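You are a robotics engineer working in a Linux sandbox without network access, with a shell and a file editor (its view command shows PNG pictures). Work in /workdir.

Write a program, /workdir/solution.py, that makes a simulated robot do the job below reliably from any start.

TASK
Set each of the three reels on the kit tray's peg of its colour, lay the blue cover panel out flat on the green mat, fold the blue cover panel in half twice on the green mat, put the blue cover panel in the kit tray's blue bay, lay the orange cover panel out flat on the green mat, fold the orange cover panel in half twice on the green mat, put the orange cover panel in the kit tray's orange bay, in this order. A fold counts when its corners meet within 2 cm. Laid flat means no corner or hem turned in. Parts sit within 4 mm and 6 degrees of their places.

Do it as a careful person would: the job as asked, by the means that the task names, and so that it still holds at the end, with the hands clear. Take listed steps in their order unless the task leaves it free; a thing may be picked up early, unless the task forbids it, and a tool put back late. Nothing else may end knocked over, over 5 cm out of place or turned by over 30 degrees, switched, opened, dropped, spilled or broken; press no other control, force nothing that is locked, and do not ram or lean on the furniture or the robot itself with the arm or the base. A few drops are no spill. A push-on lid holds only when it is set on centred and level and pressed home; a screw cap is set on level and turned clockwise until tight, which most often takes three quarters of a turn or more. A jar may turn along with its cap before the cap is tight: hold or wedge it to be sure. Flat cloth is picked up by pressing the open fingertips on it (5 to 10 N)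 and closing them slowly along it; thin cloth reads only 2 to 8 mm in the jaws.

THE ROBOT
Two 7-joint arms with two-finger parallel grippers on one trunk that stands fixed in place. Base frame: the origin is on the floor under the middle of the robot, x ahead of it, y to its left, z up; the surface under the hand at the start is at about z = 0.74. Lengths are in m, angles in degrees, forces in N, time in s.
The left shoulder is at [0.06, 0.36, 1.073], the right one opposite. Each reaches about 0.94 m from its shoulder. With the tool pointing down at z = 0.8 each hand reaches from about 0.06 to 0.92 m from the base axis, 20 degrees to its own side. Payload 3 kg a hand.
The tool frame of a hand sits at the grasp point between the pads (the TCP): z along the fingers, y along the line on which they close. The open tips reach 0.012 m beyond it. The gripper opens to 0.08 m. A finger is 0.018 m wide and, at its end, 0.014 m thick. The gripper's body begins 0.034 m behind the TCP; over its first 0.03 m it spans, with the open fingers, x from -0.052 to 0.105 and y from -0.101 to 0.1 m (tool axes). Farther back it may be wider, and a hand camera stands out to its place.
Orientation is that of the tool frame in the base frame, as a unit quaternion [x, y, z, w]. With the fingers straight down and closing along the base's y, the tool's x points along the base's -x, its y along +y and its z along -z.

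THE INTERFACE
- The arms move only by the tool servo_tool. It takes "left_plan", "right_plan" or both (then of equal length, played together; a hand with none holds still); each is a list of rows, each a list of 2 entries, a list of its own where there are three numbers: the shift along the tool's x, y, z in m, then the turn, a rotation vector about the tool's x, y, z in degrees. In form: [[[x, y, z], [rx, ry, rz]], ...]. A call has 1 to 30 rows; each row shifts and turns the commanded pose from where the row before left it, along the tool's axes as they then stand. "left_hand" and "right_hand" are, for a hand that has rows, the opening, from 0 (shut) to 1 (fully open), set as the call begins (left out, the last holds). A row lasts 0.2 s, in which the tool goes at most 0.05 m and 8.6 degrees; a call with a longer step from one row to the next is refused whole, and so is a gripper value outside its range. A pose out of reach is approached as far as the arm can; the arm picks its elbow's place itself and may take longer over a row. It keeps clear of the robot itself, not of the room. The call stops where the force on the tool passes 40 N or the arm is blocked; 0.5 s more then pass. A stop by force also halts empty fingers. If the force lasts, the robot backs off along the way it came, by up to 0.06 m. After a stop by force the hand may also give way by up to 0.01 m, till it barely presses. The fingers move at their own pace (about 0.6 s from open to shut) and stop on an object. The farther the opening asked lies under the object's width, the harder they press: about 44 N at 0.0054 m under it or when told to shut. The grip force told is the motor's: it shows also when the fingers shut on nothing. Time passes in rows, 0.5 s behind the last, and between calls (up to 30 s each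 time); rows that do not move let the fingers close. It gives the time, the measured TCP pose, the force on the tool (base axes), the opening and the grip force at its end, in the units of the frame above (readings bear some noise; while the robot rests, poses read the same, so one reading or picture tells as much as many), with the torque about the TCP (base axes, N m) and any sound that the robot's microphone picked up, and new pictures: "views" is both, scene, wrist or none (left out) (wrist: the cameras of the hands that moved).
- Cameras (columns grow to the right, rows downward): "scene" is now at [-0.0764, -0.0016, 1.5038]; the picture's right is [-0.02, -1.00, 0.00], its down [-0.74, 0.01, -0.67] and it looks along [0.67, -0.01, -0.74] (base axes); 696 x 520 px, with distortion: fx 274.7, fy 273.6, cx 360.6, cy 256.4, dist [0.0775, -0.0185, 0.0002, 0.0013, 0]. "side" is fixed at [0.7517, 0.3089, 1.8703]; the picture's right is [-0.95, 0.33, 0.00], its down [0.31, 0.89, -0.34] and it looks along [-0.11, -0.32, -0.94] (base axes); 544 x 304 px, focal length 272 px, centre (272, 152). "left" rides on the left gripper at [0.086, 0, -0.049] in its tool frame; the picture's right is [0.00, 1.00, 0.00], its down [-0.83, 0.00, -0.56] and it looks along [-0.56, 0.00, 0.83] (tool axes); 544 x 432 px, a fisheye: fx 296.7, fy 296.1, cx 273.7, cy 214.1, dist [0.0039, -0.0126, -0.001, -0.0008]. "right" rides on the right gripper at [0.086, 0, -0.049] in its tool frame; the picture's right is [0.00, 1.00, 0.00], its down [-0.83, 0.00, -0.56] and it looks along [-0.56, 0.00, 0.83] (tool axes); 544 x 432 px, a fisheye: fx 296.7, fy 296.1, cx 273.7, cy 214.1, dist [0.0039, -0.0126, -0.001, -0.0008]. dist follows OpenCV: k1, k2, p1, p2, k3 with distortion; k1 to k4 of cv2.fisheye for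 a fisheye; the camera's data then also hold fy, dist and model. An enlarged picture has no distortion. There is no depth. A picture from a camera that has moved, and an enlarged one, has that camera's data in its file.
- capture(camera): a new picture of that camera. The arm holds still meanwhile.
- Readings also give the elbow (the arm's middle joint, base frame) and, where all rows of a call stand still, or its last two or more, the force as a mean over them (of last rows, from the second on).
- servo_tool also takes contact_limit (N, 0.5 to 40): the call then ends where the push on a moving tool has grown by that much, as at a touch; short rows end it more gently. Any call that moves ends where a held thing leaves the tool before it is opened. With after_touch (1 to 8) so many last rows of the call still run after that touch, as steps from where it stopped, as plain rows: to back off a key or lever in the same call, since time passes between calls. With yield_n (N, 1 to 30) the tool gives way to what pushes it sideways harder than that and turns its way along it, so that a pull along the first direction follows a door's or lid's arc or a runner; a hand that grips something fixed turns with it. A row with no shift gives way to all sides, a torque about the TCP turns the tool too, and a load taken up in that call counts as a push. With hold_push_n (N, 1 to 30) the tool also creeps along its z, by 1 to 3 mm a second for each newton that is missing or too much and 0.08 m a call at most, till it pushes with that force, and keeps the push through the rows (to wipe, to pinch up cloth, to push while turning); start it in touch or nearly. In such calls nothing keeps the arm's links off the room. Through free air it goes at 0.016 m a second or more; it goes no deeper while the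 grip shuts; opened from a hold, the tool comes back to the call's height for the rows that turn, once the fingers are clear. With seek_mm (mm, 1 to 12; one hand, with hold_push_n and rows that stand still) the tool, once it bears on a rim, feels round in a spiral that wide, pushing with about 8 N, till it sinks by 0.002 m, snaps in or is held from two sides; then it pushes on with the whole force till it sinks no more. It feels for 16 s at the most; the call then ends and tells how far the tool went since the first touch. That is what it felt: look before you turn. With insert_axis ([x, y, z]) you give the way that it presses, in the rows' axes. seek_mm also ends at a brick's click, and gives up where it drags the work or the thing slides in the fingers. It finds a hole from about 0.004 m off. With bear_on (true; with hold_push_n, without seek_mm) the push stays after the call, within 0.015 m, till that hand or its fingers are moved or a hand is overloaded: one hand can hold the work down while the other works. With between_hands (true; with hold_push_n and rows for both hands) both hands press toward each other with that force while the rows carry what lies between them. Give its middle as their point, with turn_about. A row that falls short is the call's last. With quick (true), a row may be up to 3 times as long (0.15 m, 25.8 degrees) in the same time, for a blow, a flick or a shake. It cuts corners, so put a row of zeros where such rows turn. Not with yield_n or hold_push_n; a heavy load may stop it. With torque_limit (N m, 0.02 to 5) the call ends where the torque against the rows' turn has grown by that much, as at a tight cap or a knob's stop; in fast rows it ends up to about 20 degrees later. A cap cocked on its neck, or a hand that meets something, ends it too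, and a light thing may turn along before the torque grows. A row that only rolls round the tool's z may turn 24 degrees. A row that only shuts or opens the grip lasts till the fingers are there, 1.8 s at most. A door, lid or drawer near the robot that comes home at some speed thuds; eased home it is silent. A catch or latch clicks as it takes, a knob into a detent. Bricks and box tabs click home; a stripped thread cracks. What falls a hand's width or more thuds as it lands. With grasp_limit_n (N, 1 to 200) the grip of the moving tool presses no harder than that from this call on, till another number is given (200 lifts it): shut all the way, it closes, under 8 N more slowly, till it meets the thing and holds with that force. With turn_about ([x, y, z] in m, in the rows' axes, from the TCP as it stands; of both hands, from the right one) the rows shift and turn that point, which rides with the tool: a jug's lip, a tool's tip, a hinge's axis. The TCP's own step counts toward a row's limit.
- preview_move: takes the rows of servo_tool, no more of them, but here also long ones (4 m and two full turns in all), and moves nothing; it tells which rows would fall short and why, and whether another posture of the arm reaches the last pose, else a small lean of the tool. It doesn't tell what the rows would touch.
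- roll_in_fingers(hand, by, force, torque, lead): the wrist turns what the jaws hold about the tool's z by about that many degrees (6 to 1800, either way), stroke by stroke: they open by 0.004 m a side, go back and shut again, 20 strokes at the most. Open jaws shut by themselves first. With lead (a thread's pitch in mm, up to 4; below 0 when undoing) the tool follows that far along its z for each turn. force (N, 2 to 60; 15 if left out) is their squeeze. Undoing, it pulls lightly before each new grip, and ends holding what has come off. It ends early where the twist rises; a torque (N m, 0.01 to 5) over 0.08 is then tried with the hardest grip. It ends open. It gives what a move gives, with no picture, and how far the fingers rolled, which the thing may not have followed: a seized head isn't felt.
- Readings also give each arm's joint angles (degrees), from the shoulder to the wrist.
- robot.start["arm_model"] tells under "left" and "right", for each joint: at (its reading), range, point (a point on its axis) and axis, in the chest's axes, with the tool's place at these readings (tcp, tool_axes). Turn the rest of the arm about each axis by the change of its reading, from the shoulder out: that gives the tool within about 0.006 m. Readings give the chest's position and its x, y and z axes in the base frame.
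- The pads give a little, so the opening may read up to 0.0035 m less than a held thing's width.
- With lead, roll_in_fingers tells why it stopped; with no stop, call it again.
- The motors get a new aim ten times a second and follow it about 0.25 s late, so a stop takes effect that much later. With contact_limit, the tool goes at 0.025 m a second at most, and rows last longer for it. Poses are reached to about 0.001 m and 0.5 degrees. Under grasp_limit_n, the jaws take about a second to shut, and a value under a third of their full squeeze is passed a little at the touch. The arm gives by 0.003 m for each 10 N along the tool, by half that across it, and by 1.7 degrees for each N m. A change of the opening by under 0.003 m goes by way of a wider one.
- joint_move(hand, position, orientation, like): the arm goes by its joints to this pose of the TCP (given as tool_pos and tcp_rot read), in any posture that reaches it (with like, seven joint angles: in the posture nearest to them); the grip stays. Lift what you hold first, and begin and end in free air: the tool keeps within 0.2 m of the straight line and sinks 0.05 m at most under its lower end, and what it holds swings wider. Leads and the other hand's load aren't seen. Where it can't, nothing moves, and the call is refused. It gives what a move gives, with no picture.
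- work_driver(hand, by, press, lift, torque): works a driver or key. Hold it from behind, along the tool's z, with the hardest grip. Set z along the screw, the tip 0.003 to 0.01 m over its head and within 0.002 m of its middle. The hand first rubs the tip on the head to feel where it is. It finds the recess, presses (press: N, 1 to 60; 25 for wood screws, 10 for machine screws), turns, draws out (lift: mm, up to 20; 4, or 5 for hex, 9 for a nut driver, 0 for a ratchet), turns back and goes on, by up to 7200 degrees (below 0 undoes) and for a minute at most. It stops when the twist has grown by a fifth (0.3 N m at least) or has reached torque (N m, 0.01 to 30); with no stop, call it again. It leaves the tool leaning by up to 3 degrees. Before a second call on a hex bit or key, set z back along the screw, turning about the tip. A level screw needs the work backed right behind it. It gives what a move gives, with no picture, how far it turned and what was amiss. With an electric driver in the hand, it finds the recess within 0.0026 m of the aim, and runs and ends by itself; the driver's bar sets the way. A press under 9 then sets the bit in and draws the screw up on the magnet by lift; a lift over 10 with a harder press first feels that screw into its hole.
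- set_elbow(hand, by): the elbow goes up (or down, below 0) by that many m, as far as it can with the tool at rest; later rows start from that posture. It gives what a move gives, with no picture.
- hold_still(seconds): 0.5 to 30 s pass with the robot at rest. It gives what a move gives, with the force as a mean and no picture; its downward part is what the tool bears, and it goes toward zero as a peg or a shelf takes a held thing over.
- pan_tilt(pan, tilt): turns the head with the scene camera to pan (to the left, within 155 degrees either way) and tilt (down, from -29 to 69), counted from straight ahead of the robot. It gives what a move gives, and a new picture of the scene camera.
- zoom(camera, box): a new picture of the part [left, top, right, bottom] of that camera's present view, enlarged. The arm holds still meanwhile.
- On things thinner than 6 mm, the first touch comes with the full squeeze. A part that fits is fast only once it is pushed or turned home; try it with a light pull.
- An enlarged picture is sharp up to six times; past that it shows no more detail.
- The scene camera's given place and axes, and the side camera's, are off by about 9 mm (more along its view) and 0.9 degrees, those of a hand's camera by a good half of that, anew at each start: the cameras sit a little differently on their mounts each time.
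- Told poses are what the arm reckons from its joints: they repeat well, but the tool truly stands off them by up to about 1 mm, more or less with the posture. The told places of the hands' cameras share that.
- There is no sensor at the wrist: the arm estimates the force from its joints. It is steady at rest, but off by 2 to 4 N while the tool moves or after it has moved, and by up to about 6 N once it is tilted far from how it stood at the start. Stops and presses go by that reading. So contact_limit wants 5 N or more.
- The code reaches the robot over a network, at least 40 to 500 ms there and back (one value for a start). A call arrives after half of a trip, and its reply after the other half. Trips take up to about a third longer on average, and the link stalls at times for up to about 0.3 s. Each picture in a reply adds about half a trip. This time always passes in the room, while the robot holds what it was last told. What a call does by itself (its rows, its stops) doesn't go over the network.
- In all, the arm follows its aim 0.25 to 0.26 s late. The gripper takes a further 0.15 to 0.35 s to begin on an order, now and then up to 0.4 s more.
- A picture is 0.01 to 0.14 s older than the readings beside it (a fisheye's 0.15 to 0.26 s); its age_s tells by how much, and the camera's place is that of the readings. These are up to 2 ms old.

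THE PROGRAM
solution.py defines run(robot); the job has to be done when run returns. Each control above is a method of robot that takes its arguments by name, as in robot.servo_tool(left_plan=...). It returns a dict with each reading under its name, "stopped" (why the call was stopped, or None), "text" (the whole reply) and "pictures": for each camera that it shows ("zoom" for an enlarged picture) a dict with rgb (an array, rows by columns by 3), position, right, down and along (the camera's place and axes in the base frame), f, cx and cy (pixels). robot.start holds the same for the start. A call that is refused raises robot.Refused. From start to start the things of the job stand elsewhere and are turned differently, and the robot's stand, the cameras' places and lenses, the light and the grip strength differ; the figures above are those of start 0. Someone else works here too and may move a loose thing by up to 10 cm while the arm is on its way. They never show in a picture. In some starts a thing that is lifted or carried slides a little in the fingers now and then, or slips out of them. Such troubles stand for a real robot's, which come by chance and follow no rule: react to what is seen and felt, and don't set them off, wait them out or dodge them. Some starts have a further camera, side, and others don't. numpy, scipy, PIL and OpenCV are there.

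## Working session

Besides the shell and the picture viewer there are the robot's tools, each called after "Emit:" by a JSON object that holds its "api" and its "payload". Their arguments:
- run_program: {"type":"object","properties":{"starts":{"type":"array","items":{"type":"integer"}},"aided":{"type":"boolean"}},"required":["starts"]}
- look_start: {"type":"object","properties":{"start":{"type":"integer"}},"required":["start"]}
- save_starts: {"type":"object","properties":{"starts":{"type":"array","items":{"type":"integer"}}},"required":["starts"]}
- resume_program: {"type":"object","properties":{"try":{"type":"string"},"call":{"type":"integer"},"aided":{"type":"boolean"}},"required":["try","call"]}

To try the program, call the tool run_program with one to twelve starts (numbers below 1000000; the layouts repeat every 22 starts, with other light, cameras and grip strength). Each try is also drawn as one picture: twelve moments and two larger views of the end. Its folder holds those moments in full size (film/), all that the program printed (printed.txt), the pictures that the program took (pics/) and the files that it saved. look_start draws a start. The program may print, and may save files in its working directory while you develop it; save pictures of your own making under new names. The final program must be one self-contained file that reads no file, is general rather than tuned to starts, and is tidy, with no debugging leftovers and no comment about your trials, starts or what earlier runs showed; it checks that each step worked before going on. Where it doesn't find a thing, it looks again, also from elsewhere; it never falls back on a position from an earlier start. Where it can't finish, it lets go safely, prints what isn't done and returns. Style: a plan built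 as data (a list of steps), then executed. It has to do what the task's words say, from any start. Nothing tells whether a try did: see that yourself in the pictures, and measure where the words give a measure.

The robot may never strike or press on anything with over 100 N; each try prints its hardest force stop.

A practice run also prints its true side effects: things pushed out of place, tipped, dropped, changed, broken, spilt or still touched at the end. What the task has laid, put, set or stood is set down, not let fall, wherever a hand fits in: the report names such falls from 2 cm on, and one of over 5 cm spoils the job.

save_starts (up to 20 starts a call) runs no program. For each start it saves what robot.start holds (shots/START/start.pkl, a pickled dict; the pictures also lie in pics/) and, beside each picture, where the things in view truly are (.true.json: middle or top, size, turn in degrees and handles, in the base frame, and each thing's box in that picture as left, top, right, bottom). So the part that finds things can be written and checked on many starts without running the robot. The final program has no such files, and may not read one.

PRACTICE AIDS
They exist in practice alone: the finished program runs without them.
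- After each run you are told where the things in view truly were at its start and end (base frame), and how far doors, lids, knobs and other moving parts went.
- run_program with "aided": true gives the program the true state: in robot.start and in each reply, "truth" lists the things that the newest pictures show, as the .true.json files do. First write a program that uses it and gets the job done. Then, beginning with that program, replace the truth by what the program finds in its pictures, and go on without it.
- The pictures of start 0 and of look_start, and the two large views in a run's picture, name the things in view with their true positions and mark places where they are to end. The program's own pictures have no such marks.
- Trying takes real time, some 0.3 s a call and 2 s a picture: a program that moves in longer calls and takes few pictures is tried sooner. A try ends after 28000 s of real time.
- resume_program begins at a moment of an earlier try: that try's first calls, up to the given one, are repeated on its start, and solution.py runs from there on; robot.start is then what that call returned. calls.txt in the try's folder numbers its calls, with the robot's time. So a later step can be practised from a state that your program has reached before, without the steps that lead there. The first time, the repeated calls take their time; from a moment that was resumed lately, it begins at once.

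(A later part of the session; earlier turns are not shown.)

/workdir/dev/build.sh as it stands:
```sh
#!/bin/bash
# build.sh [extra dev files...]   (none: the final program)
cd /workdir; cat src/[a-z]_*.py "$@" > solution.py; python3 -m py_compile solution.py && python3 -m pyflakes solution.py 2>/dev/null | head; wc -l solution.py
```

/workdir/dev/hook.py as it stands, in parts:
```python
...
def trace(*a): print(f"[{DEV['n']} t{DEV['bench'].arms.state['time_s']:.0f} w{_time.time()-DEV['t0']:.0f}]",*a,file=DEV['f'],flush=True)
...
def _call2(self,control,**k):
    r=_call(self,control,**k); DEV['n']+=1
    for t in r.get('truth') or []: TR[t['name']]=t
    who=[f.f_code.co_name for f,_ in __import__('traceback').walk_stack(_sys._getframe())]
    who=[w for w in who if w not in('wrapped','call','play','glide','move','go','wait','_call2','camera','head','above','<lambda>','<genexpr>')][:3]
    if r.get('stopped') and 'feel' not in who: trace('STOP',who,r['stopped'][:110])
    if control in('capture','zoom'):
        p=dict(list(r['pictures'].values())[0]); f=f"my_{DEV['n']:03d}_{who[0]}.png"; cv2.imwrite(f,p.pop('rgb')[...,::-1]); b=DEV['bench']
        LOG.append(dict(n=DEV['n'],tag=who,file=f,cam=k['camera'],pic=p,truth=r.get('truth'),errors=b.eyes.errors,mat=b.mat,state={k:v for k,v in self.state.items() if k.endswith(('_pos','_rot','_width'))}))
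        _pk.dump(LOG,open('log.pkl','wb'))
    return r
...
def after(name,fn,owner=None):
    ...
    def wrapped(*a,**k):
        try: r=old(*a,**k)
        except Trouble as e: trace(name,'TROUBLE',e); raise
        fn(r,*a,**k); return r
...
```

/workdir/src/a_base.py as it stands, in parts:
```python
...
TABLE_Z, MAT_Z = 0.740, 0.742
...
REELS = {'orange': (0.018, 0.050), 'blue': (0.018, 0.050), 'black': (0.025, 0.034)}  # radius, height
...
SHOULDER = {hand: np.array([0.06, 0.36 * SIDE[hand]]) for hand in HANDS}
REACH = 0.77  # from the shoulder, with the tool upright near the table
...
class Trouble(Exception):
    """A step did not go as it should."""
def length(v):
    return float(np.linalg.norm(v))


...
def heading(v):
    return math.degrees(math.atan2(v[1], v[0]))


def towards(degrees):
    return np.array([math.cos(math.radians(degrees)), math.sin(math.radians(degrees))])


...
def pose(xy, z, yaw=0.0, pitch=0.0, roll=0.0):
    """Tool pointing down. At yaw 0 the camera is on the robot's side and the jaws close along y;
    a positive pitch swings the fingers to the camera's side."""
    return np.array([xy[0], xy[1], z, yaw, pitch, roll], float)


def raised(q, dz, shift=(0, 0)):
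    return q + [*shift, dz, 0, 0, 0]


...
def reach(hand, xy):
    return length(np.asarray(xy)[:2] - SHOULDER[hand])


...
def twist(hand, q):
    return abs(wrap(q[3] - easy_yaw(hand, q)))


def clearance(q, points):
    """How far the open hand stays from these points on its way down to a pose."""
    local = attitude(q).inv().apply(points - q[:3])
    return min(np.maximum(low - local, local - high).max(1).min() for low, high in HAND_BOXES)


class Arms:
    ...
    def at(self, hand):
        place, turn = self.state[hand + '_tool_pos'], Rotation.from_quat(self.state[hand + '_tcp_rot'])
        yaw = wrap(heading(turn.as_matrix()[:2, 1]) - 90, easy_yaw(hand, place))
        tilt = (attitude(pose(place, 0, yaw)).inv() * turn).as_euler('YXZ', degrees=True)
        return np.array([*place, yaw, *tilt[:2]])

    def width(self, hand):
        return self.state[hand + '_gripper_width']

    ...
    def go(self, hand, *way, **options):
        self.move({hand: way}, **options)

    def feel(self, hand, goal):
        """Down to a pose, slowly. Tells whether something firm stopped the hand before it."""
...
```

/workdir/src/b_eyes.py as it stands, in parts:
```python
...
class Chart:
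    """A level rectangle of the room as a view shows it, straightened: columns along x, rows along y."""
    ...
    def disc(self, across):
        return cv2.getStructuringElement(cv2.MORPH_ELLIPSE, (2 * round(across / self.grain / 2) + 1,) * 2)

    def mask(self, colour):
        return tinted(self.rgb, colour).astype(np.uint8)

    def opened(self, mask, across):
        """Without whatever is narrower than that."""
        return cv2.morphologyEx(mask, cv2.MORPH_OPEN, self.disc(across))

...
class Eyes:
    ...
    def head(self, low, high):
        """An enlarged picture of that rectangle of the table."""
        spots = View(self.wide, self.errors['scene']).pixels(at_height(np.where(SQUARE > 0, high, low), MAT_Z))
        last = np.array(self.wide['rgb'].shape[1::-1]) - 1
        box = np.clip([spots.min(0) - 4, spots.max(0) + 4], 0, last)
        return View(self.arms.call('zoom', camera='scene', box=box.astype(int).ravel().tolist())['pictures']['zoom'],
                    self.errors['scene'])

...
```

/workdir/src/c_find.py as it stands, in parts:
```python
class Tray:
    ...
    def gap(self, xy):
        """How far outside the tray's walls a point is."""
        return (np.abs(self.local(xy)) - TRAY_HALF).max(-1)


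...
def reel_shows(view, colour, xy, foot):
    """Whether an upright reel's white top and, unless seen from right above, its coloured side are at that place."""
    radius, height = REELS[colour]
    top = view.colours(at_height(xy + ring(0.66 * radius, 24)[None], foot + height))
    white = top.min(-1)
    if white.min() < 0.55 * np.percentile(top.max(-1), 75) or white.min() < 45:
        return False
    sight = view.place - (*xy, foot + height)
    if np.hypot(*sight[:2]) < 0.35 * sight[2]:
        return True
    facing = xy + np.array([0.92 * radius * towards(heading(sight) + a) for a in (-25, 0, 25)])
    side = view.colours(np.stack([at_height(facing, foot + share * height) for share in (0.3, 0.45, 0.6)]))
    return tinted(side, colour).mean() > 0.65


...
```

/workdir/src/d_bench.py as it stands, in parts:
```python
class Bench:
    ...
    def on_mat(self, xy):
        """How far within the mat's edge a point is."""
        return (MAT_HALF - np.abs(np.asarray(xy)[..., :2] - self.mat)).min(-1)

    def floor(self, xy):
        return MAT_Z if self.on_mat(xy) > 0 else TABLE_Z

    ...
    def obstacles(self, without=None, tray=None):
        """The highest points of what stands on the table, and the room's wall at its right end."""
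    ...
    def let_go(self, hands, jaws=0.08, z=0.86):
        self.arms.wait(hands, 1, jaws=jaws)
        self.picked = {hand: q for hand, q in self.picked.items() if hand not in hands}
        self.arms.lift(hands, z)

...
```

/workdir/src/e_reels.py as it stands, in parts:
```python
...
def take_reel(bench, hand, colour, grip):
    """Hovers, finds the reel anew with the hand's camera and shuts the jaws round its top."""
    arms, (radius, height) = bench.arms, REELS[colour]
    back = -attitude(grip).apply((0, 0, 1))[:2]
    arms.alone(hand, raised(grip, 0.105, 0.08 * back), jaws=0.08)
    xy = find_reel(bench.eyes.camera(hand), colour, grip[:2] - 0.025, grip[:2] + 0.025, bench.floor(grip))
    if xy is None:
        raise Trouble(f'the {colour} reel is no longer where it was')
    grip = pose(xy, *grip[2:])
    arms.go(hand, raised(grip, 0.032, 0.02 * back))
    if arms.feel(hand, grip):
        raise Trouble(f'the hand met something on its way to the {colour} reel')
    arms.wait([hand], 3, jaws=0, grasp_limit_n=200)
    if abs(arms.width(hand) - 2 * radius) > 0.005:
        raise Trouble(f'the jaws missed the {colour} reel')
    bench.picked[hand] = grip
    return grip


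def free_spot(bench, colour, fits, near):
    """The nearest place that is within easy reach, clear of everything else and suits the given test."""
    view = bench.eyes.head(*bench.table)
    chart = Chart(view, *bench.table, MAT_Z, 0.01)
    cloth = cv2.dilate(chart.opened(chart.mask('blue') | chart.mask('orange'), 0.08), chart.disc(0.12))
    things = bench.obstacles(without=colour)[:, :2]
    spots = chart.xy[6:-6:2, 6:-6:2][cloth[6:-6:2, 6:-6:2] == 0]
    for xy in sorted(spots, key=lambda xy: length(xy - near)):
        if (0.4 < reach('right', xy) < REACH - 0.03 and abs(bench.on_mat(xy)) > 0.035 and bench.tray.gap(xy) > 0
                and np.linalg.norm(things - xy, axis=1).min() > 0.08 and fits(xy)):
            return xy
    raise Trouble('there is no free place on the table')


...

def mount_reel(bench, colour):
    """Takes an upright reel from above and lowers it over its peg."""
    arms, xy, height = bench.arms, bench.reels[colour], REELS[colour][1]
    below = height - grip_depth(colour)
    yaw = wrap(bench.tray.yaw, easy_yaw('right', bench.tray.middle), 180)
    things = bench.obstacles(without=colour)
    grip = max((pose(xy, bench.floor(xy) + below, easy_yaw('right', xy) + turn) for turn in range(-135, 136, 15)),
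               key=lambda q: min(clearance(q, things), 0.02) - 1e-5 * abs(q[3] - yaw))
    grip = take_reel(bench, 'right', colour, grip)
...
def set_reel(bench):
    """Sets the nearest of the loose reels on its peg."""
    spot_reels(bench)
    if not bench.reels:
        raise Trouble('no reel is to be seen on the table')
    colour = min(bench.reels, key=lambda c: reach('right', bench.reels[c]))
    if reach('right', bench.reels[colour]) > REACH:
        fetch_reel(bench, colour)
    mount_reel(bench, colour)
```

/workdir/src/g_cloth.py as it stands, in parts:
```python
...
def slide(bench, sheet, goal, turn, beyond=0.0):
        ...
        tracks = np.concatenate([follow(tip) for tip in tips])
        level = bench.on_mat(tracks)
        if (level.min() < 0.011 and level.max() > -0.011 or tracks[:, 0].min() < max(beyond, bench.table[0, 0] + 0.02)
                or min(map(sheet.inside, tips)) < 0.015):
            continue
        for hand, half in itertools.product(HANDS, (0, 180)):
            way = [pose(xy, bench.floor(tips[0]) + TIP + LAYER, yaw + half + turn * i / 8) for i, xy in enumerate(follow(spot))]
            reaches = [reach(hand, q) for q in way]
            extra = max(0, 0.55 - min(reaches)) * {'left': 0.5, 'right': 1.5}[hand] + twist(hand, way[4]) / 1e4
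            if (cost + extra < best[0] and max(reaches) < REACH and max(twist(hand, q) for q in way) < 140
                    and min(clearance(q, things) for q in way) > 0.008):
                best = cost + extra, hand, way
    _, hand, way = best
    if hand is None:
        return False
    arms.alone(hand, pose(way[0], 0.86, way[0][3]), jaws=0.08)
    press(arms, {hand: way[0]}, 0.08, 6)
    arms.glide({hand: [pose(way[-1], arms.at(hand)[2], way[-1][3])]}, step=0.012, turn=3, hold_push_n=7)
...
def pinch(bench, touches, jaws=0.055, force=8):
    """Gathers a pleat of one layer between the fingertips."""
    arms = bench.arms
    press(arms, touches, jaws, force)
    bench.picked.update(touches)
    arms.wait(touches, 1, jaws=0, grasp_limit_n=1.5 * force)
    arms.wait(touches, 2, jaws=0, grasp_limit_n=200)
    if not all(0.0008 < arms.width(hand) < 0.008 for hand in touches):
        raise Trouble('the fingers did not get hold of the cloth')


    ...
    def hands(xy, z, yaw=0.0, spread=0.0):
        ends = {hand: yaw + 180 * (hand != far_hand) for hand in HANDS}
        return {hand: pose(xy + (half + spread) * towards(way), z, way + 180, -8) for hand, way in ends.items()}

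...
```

```bash
cd /workdir
python3 - <<'E'
import re
def sub(f,a,b):
    s=open(f).read(); assert s.count(a)==1,(f,a,s.count(a)); open(f,'w').write(s.replace(a,b))
sub('src/c_find.py',"< 0.35 * sight[2]","< 0.55 * sight[2]")
sub('src/e_reels.py',"""    bench.picked[hand] = grip
    return grip
""","""    bench.picked[hand] = arms.at(hand)
    return arms.at(hand)
""")
s=open('src/e_reels.py').read()
a=s.index('def free_spot'); b=s.index('def mount_reel')
s=s[:a]+'''def free_spot(bench, colour, fits):
    """A place for a reel, clear of everything else, near where it is now and within the right hand's easy reach."""
    view = bench.eyes.head(*bench.table)
    chart = Chart(view, *bench.table, MAT_Z, 0.01)
    cloth = cv2.dilate(chart.opened(chart.mask('blue') | chart.mask('orange'), 0.08), chart.disc(0.10))
    things = bench.obstacles(without=colour)[:, :2]
    spots = chart.xy[6:-6, 6:-6][cloth[6:-6, 6:-6] == 0]
    for xy in sorted(spots, key=lambda xy: length(xy - bench.reels[colour]) + 10 * max(0, reach('right', xy) - REACH + 0.02)):
        if (0.4 < reach('right', xy) < reach('right', bench.reels[colour]) - 0.02 and abs(bench.on_mat(xy)) > 0.032
                and bench.tray.gap(xy) > 0 and np.linalg.norm(things - xy, axis=1).min() > 0.07 and fits(xy)):
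            return xy
    raise Trouble('there is no free place on the table')


def fetch_reel(bench, colour):
    """Brings a far reel nearer, with the fingers stretched out toward it."""
    arms, xy, height = bench.arms, bench.reels[colour], REELS[colour][1]
    hand = 'right' if reach('right', xy) < max(0.86, reach('left', xy)) else 'left'
    out = heading(xy - SHOULDER[hand])
    pitch = float(np.interp(reach(hand, xy), [REACH, 0.83, 0.87], [10, 25, 38]))
    things = bench.obstacles(without=colour)
    grip = max((pose(xy, bench.floor(xy) + height - 0.011, out + 180 + aside, pitch) for aside in (0, -12, 12, -24, 24)),
               key=lambda q: min(clearance(q, things), 0.012) - (twist(hand, q) > 150))
    spot = free_spot(bench, colour, lambda to: reach(hand, to) < max(REACH, reach(hand, xy) - 0.01)
                     and clearance(pose(to, *grip[2:]), things) > 0.008)
    grip = take_reel(bench, hand, colour, grip)
    down = pose(spot, grip[2] + bench.floor(spot) - bench.floor(grip), *grip[3:])
    direct = all(np.linalg.norm(things[:, :2] - q[:2], axis=1).min() > 0.06 and clearance(raised(q, 0.012), things) > 0.01
                 for q in np.linspace(grip, down, 12))
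    over = 0.015 if direct else 0.09
    arms.go(hand, raised(grip, over, -0.015 * towards(out)), raised(down, over), raised(down, 0.012), step=0.03)
    arms.feel(hand, raised(down, -0.001))
    bench.let_go([hand])
    bench.reels[colour] = spot


'''+s[b:]
s=s.replace("    if reach('right', bench.reels[colour]) > REACH:\n        fetch","    while reach('right', bench.reels[colour]) > REACH:\n        fetch")
open('src/e_reels.py','w').write(s)
sub('src/g_cloth.py',"""            extra = max(0, 0.55 - min(reaches)) * {'left': 0.5, 'right': 1.5}[hand] + twist(hand, way[4]) / 1e4
""","""            outward = level.min() > 0 and reaches[-1] > reaches[0]
            extra = max(0, 0.56 - min(reaches)) * (3 if outward else 0.3) + twist(hand, way[4]) / 1e4
""")
sub('src/g_cloth.py',"0.0008 < arms.width(hand) < 0.008","0.0008 < arms.width(hand) < 0.016")
sub('dev/hook.py',"trace(name,'TROUBLE',e); raise","trace(name,'TROUBLE',e,hands()); raise")
sub('dev/hook.py',"    if r.get('stopped') and 'feel' not in who: trace('STOP',who,r['stopped'][:110])","""    if r.get('stopped') and 'feel' not in who: trace('STOP',who[0],r['stopped'][11:80],hands())
    elif 'short' in r.get('text','') : trace('SHORT',who[0],r['text'][max(0,r['text'].index('short')-80):][:200].replace(chr(10),' '))
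    if 'hold_push_n' in k and 'slide' in who: trace('slid',hands())""")
E
cat > dev/quick.py <<'E'
carry_out_=carry_out
def carry_out(bench,name,action,arguments,attempts=2): return carry_out_(bench,name,action,arguments,attempts if 'reel' in name else 1)
E
sed -i 's/for _ in range(8):\n        sheet = see_panel/X/' src/g_cloth.py; dev/build.sh dev/hook.py dev/quick.py
```

```text
1101 solution.py
```

Emit:
{"api": "run_program", "payload": {"starts": [18,3,0,1,2,6,20,10], "aided": true}}

```text
start 18: the program ran to its end; ended at 360 s after 223 calls; force stops 3, the hardest at 40 N; side effects: none; picture: runs/046_start18/film.png
truly, at the start (base frame, m): kit tray middle [0.573, -0.461, 0.775], turned 93.0 degrees; orange thread reel middle [0.721, -0.237, 0.765], turned -95.0 degrees; blue thread reel middle [0.789, -0.08, 0.765], turned 156.0 degrees; elastic reel middle [0.707, -0.064, 0.757], turned -94.0 degrees; blue cover panel middle [0.401, 0.231, 0.738], its own corners [[0.272, 0.398, 0.693], [0.281, 0.058, 0.713], [0.547, 0.068, 0.742], [0.524, 0.409, 0.741]], 98% lying open; green mat top [0.49, -0.085, 0.742], turned -90.0 degrees; kit tray's blue bay top [0.688, -0.454, 0.744], turned 93.0 degrees; orange cover panel middle [0.664, 0.266, 0.741], its own corners [[0.789, 0.074, 0.74], [0.827, 0.413, 0.74], [0.548, 0.452, 0.741], [0.51, 0.113, 0.743]], 100% lying open; kit tray's orange bay top [0.458, -0.467, 0.744], turned 93.0 degrees
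truly, at the end (base frame, m): kit tray middle [0.573, -0.461, 0.775], turned 93.0 degrees; orange thread reel middle [0.57, -0.382, 0.791], turned -102.0 degrees; blue thread reel middle [0.578, -0.539, 0.791], turned 153.0 degrees; elastic reel middle [0.573, -0.46, 0.783], turned 5.0 degrees; blue cover panel middle [0.677, -0.46, 0.756], its own corners [[0.621, -0.383, 0.744], [0.623, -0.39, 0.744], [0.639, -0.376, 0.744], [0.694, -0.39, 0.746]], 22% lying open; green mat top [0.49, -0.085, 0.742], turned -90.0 degrees; kit tray's blue bay top [0.689, -0.454, 0.744], turned 93.0 degrees; orange cover panel middle [0.455, -0.067, 0.753], its own corners [[0.628, -0.105, 0.746], [0.415, -0.2, 0.758], [0.489, 0.016, 0.758], [0.411, 0.068, 0.745]], 44% lying open; kit tray's orange bay top [0.458, -0.467, 0.744], turned 93.0 degrees
truly, parts that move: top grey cabinet drawer slides from 0 (shut) to 315 (open) mm: 0 at the start, 0 to 0 on the way, 0 at the end
b H near -21,-4 far -20,7 ang -1.0 top23
b Q MAX 34 -14,-6,1 5,3,2 -11,-1,0 19,4,0 top32
b Q MAX 73 -23,3,2 -22,-4,2 -5,9,2 49,-8,4 top35
lay the orange panel out flat on the mat: the orange panel does not come onto the mat
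Not done: lay the orange panel out flat on the mat; fold the orange panel in half twice; put the orange panel in its bay; put the tray back

start 3: the program ran to its end; ended at 94 s after 53 calls; force stops 0; side effects: none; picture: runs/046_start3/film.png
truly, at the start (base frame, m): kit tray middle [0.55, -0.21, 0.777], turned -4.0 degrees; orange thread reel middle [0.819, -0.009, 0.765], turned -60.0 degrees; blue thread reel middle [0.723, 0.074, 0.765], turned 174.0 degrees; elastic reel middle [0.781, -0.124, 0.757], turned 43.0 degrees; blue cover panel middle [0.46, 0.274, 0.739], its own corners [[0.326, 0.45, 0.714], [0.33, 0.109, 0.714], [0.597, 0.103, 0.742], [0.594, 0.445, 0.742]], 100% lying open; green mat top [0.54, -0.035, 0.742], turned -90.0 degrees; kit tray's blue bay top [0.542, -0.325, 0.746], turned -4.0 degrees; orange cover panel middle [0.687, 0.26, 0.741], its own corners [[0.863, 0.114, 0.74], [0.798, 0.449, 0.74], [0.52, 0.402, 0.743], [0.585, 0.068, 0.742]], 100% lying open; kit tray's orange bay top [0.557, -0.094, 0.746], turned -4.0 degrees
truly, at the end (base frame, m): kit tray middle [0.55, -0.21, 0.777], turned -4.0 degrees; orange thread reel middle [0.819, -0.009, 0.765], turned -60.0 degrees; blue thread reel middle [0.472, -0.205, 0.793], turned 177.0 degrees; elastic reel middle [0.55, -0.21, 0.785], turned 6.0 degrees; blue cover panel middle [0.46, 0.274, 0.739], its own corners [[0.326, 0.45, 0.714], [0.33, 0.109, 0.714], [0.597, 0.103, 0.742], [0.594, 0.445, 0.742]], 100% lying open; green mat top [0.54, -0.035, 0.742], turned -90.0 degrees; kit tray's blue bay top [0.542, -0.325, 0.746], turned -4.0 degrees; orange cover panel middle [0.687, 0.26, 0.741], its own corners [[0.863, 0.114, 0.74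], [0.798, 0.449, 0.74], [0.52, 0.402, 0.743], [0.585, 0.068, 0.742]], 100% lying open; kit tray's orange bay top [0.557, -0.094, 0.746], turned -4.0 degrees
set reel 3 of 3 on its peg: a move was stopped in row 5 (right hand): the arm was blocked (forearm on something outside); the commanded pose is now the measured one
set reel 3 of 3 on its peg: a move was stopped in row 2 (right hand): the arm was blocked (forearm on something outside); the commanded pose is now the measured one
Not done: set reel 3 of 3 on its peg; make room on the mat; lay the blue panel out flat on the mat; fold the blue panel in half twice; put the blue panel in its bay; lay the orange panel out flat on the mat; fold the orange panel in half twice; put the orange panel in its bay; put the tray back
clear the hands: a move was stopped in row 3 (right hand): the arm was blocked (forearm on something outside); the commanded pose is now the measured one

start 0: the program ran to its end; ended at 447 s after 242 calls; force stops 4, the hardest at 40 N; side effects: none; picture: runs/046_start0/film.png
truly, at the start (base frame, m): kit tray middle [0.657, -0.388, 0.775], turned 120.0 degrees; orange thread reel middle [0.601, -0.057, 0.767], turned 143.0 degrees; blue thread reel middle [0.888, -0.082, 0.765], turned -56.0 degrees; elastic reel middle [0.875, 0.017, 0.757], turned 139.0 degrees; blue cover panel middle [0.517, 0.331, 0.74], its own corners [[0.384, 0.517, 0.737], [0.377, 0.177, 0.711], [0.642, 0.15, 0.742], [0.664, 0.491, 0.741]], 100% lying open; green mat top [0.59, 0.015, 0.742], turned -90.0 degrees; kit tray's blue bay top [0.757, -0.331, 0.744], turned 120.0 degrees; orange cover panel middle [0.797, 0.333, 0.741], its own corners [[0.959, 0.171, 0.74], [0.925, 0.51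, 0.74], [0.644, 0.49, 0.743], [0.678, 0.152, 0.742]], 100% lying open; kit tray's orange bay top [0.557, -0.446, 0.744], turned 120.0 degrees
truly, at the end (base frame, m): kit tray middle [0.66, -0.378, 0.775], turned 113.0 degrees; orange thread reel middle [0.63, -0.306, 0.791], turned 136.0 degrees; blue thread reel middle [0.69, -0.45, 0.791], turned -56.0 degrees; elastic reel middle [0.66, -0.378, 0.783], turned 133.0 degrees; blue cover panel middle [0.763, -0.335, 0.754], its own corners [[0.679, -0.281, 0.759], [0.696, -0.291, 0.749], [0.686, -0.273, 0.745], [0.702, -0.295, 0.744]], 24% lying open; green mat top [0.59, 0.015, 0.742], turned -90.0 degrees; kit tray's blue bay top [0.766, -0.334, 0.744], turned 113.0 degrees; orange cover panel middle [0.622, 0.053, 0.748], its own corners [[0.71, 0.094, 0.742], [0.62, 0.248, 0.74], [0.424, 0.049, 0.743], [0.59, -0.025, 0.746]], 70% lying open; kit tray's orange bay top [0.553, -0.422, 0.744], turned 113.0 degrees
truly, parts that move: top grey cabinet drawer slides from 0 (shut) to 315 (open) mm: 0 at the start, 0 to 0 on the way, 0 at the end
b H near 3,8 far 1,-29 ang 7.6 top19
b Q MAX 46 18,-9,2 8,-13,2 -17,20,4 -8,1,0 top26
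b Q MAX 31 -9,8,17 3,-8,7 0,13,3 7,-14,2 top38
lay the orange panel out flat on the mat: the orange panel does not come onto the mat
Not done: lay the orange panel out flat on the mat; fold the orange panel in half twice; put the orange panel in its bay; put the tray back

start 1: the program ran to its end; ended at 262 s after 174 calls; force stops 5, the hardest at 40 N; side effects: none; picture: runs/046_start1/film.png
truly, at the start (base frame, m): kit tray middle [0.573, -0.367, 0.777], turned -100.0 degrees; orange thread reel middle [0.483, 0.008, 0.767], turned 112.0 degrees; blue thread reel middle [0.779, -0.116, 0.765], turned -84.0 degrees; elastic reel middle [0.687, -0.154, 0.757], turned 28.0 degrees; blue cover panel middle [0.36, 0.196, 0.739], its own corners [[0.226, 0.366, 0.705], [0.232, 0.026, 0.718], [0.503, 0.03, 0.742], [0.488, 0.371, 0.742]], 100% lying open; green mat top [0.44, -0.135, 0.742], turned -90.0 degrees; kit tray's blue bay top [0.459, -0.348, 0.746], turned -100.0 degrees; orange cover panel middle [0.593, 0.208, 0.741], its own corners [[0.777, 0.072, 0.74], [0.693, 0.402, 0.74], [0.418, 0.341, 0.743], [0.502, 0.011, 0.742]], 100% lying open; kit tray's orange bay top [0.687, -0.386, 0.745], turned -100.0 degrees
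truly, at the end (base frame, m): kit tray middle [0.574, -0.508, 0.775], turned -104.0 degrees; orange thread reel middle [0.555, -0.583, 0.791], turned 100.0 degrees; blue thread reel middle [0.594, -0.432, 0.791], turned -84.0 degrees; elastic reel middle [0.574, -0.508, 0.783], turned 56.0 degrees; blue cover panel middle [0.463, -0.479, 0.755], its own corners [[0.512, -0.573, 0.764], [0.503, -0.548, 0.744], [0.478, -0.559, 0.744], [0.47, -0.545, 0.744]], 24% lying open; green mat top [0.44, -0.135, 0.742], turned -90.0 degrees; kit tray's blue bay top [0.462, -0.479, 0.744], turned -104.0 degrees; orange cover panel middle [0.436, 0.249, 0.74], its own corners [[0.586, 0.076, 0.74], [0.577, 0.417, 0.74], [0.294, 0.417, 0.741], [0.304, 0.076, 0.74]], 100% lying open; kit tray's orange bay top [0.686, -0.537, 0.744], turned -104.0 degrees
b H near 12,13 far 9,-29 ang 6.9 top18
b Q MAX 20 -4,6,7 -3,-10,1 0,10,1 7,-6,0 top29
b Q MAX 54 -25,11,22 -10,-11,2 12,6,2 23,-6,2 top42
lay the orange panel out flat on the mat: the left hand fell short of [  0.53    0.185   1.17  -70.      0.      0.   ]
Not done: lay the orange panel out flat on the mat; fold the orange panel in half twice; put the orange panel in its bay; put the tray back
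clear the hands: the left hand fell short of [  0.53    0.185   1.17  -70.      0.      0.   ]

start 2: the program ran to its end; ended at 152 s after 106 calls; force stops 3, the hardest at 40 N; side effects: none; picture: runs/046_start2/film.png
truly, at the start (base frame, m): kit tray middle [0.556, -0.322, 0.775], turned 68.0 degrees; orange thread reel middle [0.707, -0.012, 0.765], turned -157.0 degrees; blue thread reel middle [0.518, 0.053, 0.767], turned -137.0 degrees; elastic reel middle [0.524, -0.054, 0.759], turned 80.0 degrees; blue cover panel middle [0.36, 0.404, 0.739], its own corners [[0.219, 0.562, 0.695], [0.236, 0.224, 0.735], [0.516, 0.25, 0.744], [0.473, 0.589, 0.741]], 100% lying open; green mat top [0.44, 0.065, 0.742], turned -90.0 degrees; kit tray's blue bay top [0.663, -0.365, 0.744], turned 68.0 degrees; orange cover panel middle [0.611, 0.384, 0.741], its own corners [[0.788, 0.239, 0.74], [0.721, 0.573, 0.74], [0.443, 0.525, 0.742], [0.511, 0.191, 0.742]], 100% lying open; kit tray's orange bay top [0.449, -0.279, 0.744], turned 68.0 degrees
truly, at the end (base frame, m): kit tray middle [0.556, -0.322, 0.775], turned 68.0 degrees; orange thread reel middle [0.585, -0.25, 0.791], turned -162.0 degrees; blue thread reel middle [0.528, -0.394, 0.791], turned -140.0 degrees; elastic reel middle [0.556, -0.321, 0.783], turned 84.0 degrees; blue cover panel middle [0.446, 0.072, 0.742], its own corners [[0.304, 0.252, 0.742], [0.296, -0.088, 0.742], [0.578, -0.103, 0.742], [0.586, 0.238, 0.744]], 100% lying open; green mat top [0.44, 0.065, 0.742], turned -90.0 degrees; kit tray's blue bay top [0.663, -0.365, 0.744], turned 68.0 degrees; orange cover panel middle [0.716, 0.45, 0.74], its own corners [[0.865, 0.276, 0.74], [0.858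, 0.617, 0.74], [0.575, 0.619, 0.741], [0.583, 0.278, 0.74]], 100% lying open; kit tray's orange bay top [0.449, -0.279, 0.744], turned 68.0 degrees
fold the blue panel in half twice: the fingers did not get hold of the cloth
Not done: fold the blue panel in half twice; put the blue panel in its bay; lay the orange panel out flat on the mat; fold the orange panel in half twice; put the orange panel in its bay; put the tray back

start 6: the program ran to its end; ended at 76 s after 55 calls; force stops 0; side effects: none; picture: runs/046_start6/film.png
truly, at the start (base frame, m): kit tray middle [0.602, -0.413, 0.775], turned -95.0 degrees; orange thread reel middle [0.634, -0.15, 0.765], turned 151.0 degrees; blue thread reel middle [0.659, -0.08, 0.765], turned -173.0 degrees; elastic reel middle [0.727, 0.016, 0.757], turned 134.0 degrees; blue cover panel middle [0.361, 0.309, 0.739], its own corners [[0.219, 0.458, 0.688], [0.246, 0.123, 0.738], [0.524, 0.163, 0.74], [0.465, 0.499, 0.741]], 100% lying open; green mat top [0.44, -0.035, 0.742], turned -90.0 degrees; kit tray's blue bay top [0.487, -0.403, 0.744], turned -95.0 degrees; orange cover panel middle [0.625, 0.292, 0.741], its own corners [[0.743, 0.096, 0.74], [0.793, 0.433, 0.74], [0.515, 0.482, 0.741], [0.466, 0.145, 0.742]], 100% lying open; kit tray's orange bay top [0.717, -0.423, 0.744], turned -95.0 degrees
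truly, at the end (base frame, m): kit tray middle [0.599, -0.413, 0.775], turned -95.0 degrees; orange thread reel middle [0.592, -0.491, 0.791], turned 156.0 degrees; blue thread reel middle [0.623, -0.078, 0.759], turned -103.0 degrees; elastic reel middle [0.598, -0.413, 0.783], turned 130.0 degrees; blue cover panel middle [0.361, 0.309, 0.739], its own corners [[0.219, 0.458, 0.688], [0.246, 0.123, 0.738], [0.524, 0.163, 0.74], [0.465, 0.499, 0.741]], 100% lying open; green mat top [0.44, -0.035, 0.742], turned -90.0 degrees; kit tray's blue bay top [0.484, -0.403, 0.744], turned -95.0 degrees; orange cover panel middle [0.625, 0.292, 0.741], its own corners [[0.743, 0.096, 0.74], [0.793, 0.433, 0.74], [0.515, 0.482, 0.741], [0.466, 0.145, 0.742]], 100% lying open; kit tray's orange bay top [0.714, -0.423, 0.744], turned -95.0 degrees
set reel 2 of 3 on its peg: a move was stopped in row 7 (right hand): the held thing left the tool; the commanded pose is now the measured one
set reel 3 of 3 on its peg: no reel is to be seen on the table
set reel 3 of 3 on its peg: no reel is to be seen on the table
Not done: set reel 3 of 3 on its peg; make room on the mat; lay the blue panel out flat on the mat; fold the blue panel in half twice; put the blue panel in its bay; lay the orange panel out flat on the mat; fold the orange panel in half twice; put the orange panel in its bay; put the tray back

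start 20: the program ran to its end; ended at 246 s after 164 calls; force stops 0; side effects: none; picture: runs/046_start20/film.png
truly, at the start (base frame, m): kit tray middle [0.696, -0.395, 0.775], turned 117.0 degrees; orange thread reel middle [0.836, -0.127, 0.765], turned 139.0 degrees; blue thread reel middle [0.882, 0.098, 0.765], turned 132.0 degrees; elastic reel middle [0.647, -0.013, 0.759], turned -49.0 degrees; blue cover panel middle [0.505, 0.322, 0.739], its own corners [[0.377, 0.501, 0.711], [0.387, 0.162, 0.699], [0.638, 0.148, 0.742], [0.643, 0.489, 0.742]], 99% lying open; green mat top [0.59, 0.015, 0.742], turned -90.0 degrees; kit tray's blue bay top [0.799, -0.343, 0.744], turned 117.0 degrees; orange cover panel middle [0.8, 0.329, 0.741], its own corners [[0.999, 0.216, 0.74], [0.878, 0.534, 0.74], [0.612, 0.441, 0.742], [0.733, 0.122, 0.742]], 100% lying open; kit tray's orange bay top [0.593, -0.447, 0.744], turned 117.0 degrees
truly, at the end (base frame, m): kit tray middle [0.678, -0.371, 0.775], turned 116.0 degrees; orange thread reel middle [0.643, -0.302, 0.791], turned 145.0 degrees; blue thread reel middle [0.712, -0.442, 0.791], turned 128.0 degrees; elastic reel middle [0.678, -0.372, 0.783], turned -52.0 degrees; blue cover panel middle [0.591, 0.013, 0.744], its own corners [[0.434, 0.163, 0.742], [0.456, -0.153, 0.742], [0.737, -0.144, 0.742], [0.699, 0.194, 0.744]], 97% lying open; green mat top [0.59, 0.015, 0.742], turned -90.0 degrees; kit tray's blue bay top [0.781, -0.32, 0.744], turned 116.0 degrees; orange cover panel middle [0.864, 0.399, 0.74], its own corners [[1.013, 0.227, 0.74], [1.005, 0.567, 0.74], [0.723, 0.567, 0.741], [0.732, 0.227, 0.74]], 100% lying open; kit tray's orange bay top [0.574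, -0.422, 0.744], turned 116.0 degrees
truly, parts that move: top grey cabinet drawer slides from 0 (shut) to 315 (open) mm: 0 at the start, 0 to 0 on the way, 0 at the end
lay the blue panel out flat on the mat: the blue panel does not come onto the mat
Not done: lay the blue panel out flat on the mat; fold the blue panel in half twice; put the blue panel in its bay; lay the orange panel out flat on the mat; fold the orange panel in half twice; put the orange panel in its bay; put the tray back

start 10: the program ran to its end; ended at 247 s after 162 calls; force stops 0; side effects: none; picture: runs/046_start10/film.png
truly, at the start (base frame, m): kit tray middle [0.695, -0.374, 0.776], turned 92.0 degrees; orange thread reel middle [0.848, -0.078, 0.765], turned 99.0 degrees; blue thread reel middle [0.784, -0.01, 0.765], turned 16.0 degrees; elastic reel middle [0.612, -0.151, 0.759], turned 82.0 degrees; blue cover panel middle [0.507, 0.22, 0.739], its own corners [[0.377, 0.388, 0.7], [0.382, 0.048, 0.718], [0.653, 0.057, 0.742], [0.631, 0.397, 0.742]], 99% lying open; green mat top [0.59, -0.085, 0.742], turned -90.0 degrees; kit tray's blue bay top [0.81, -0.371, 0.745], turned 92.0 degrees; orange cover panel middle [0.757, 0.22, 0.741], its own corners [[0.924, 0.063, 0.74], [0.88, 0.401, 0.74], [0.599, 0.373, 0.743], [0.643, 0.035, 0.742]], 100% lying open; kit tray's orange bay top [0.579, -0.377, 0.745], turned 92.0 degrees
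truly, at the end (base frame, m): kit tray middle [0.677, -0.416, 0.775], turned 91.0 degrees; orange thread reel middle [0.675, -0.337, 0.791], turned 115.0 degrees; blue thread reel middle [0.677, -0.494, 0.791], turned 17.0 degrees; elastic reel middle [0.676, -0.415, 0.783], turned 76.0 degrees; blue cover panel middle [0.605, -0.081, 0.75], its own corners [[0.467, -0.03, 0.743], [0.473, -0.117, 0.742], [0.751, -0.103, 0.742], [0.74, -0.079, 0.742]], 35% lying open; green mat top [0.59, -0.085, 0.742], turned -90.0 degrees; kit tray's blue bay top [0.792, -0.414, 0.744], turned 91.0 degrees; orange cover panel middle [0.864, 0.297, 0.74], its own corners [[1.011, 0.121, 0.74], [1.007, 0.463, 0.74], [0.725, 0.466, 0.741], [0.732, 0.125, 0.74]], 100% lying open; kit tray's orange bay top [0.561, -0.418, 0.744], turned 91.0 degrees
truly, parts that move: top grey cabinet drawer slides from 0 (shut) to 315 (open) mm: 0 at the start, 0 to 0 on the way, 0 at the end
fold the blue panel in half twice: the left hand fell short of [ 4.80e-01 -1.46e-01  7.65e-01  3.60e+02 -8.00e+00  0.00e+00]
Not done: fold the blue panel in half twice; put the blue panel in its bay; lay the orange panel out flat on the mat; fold the orange panel in half twice; put the orange panel in its bay; put the tray back
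```

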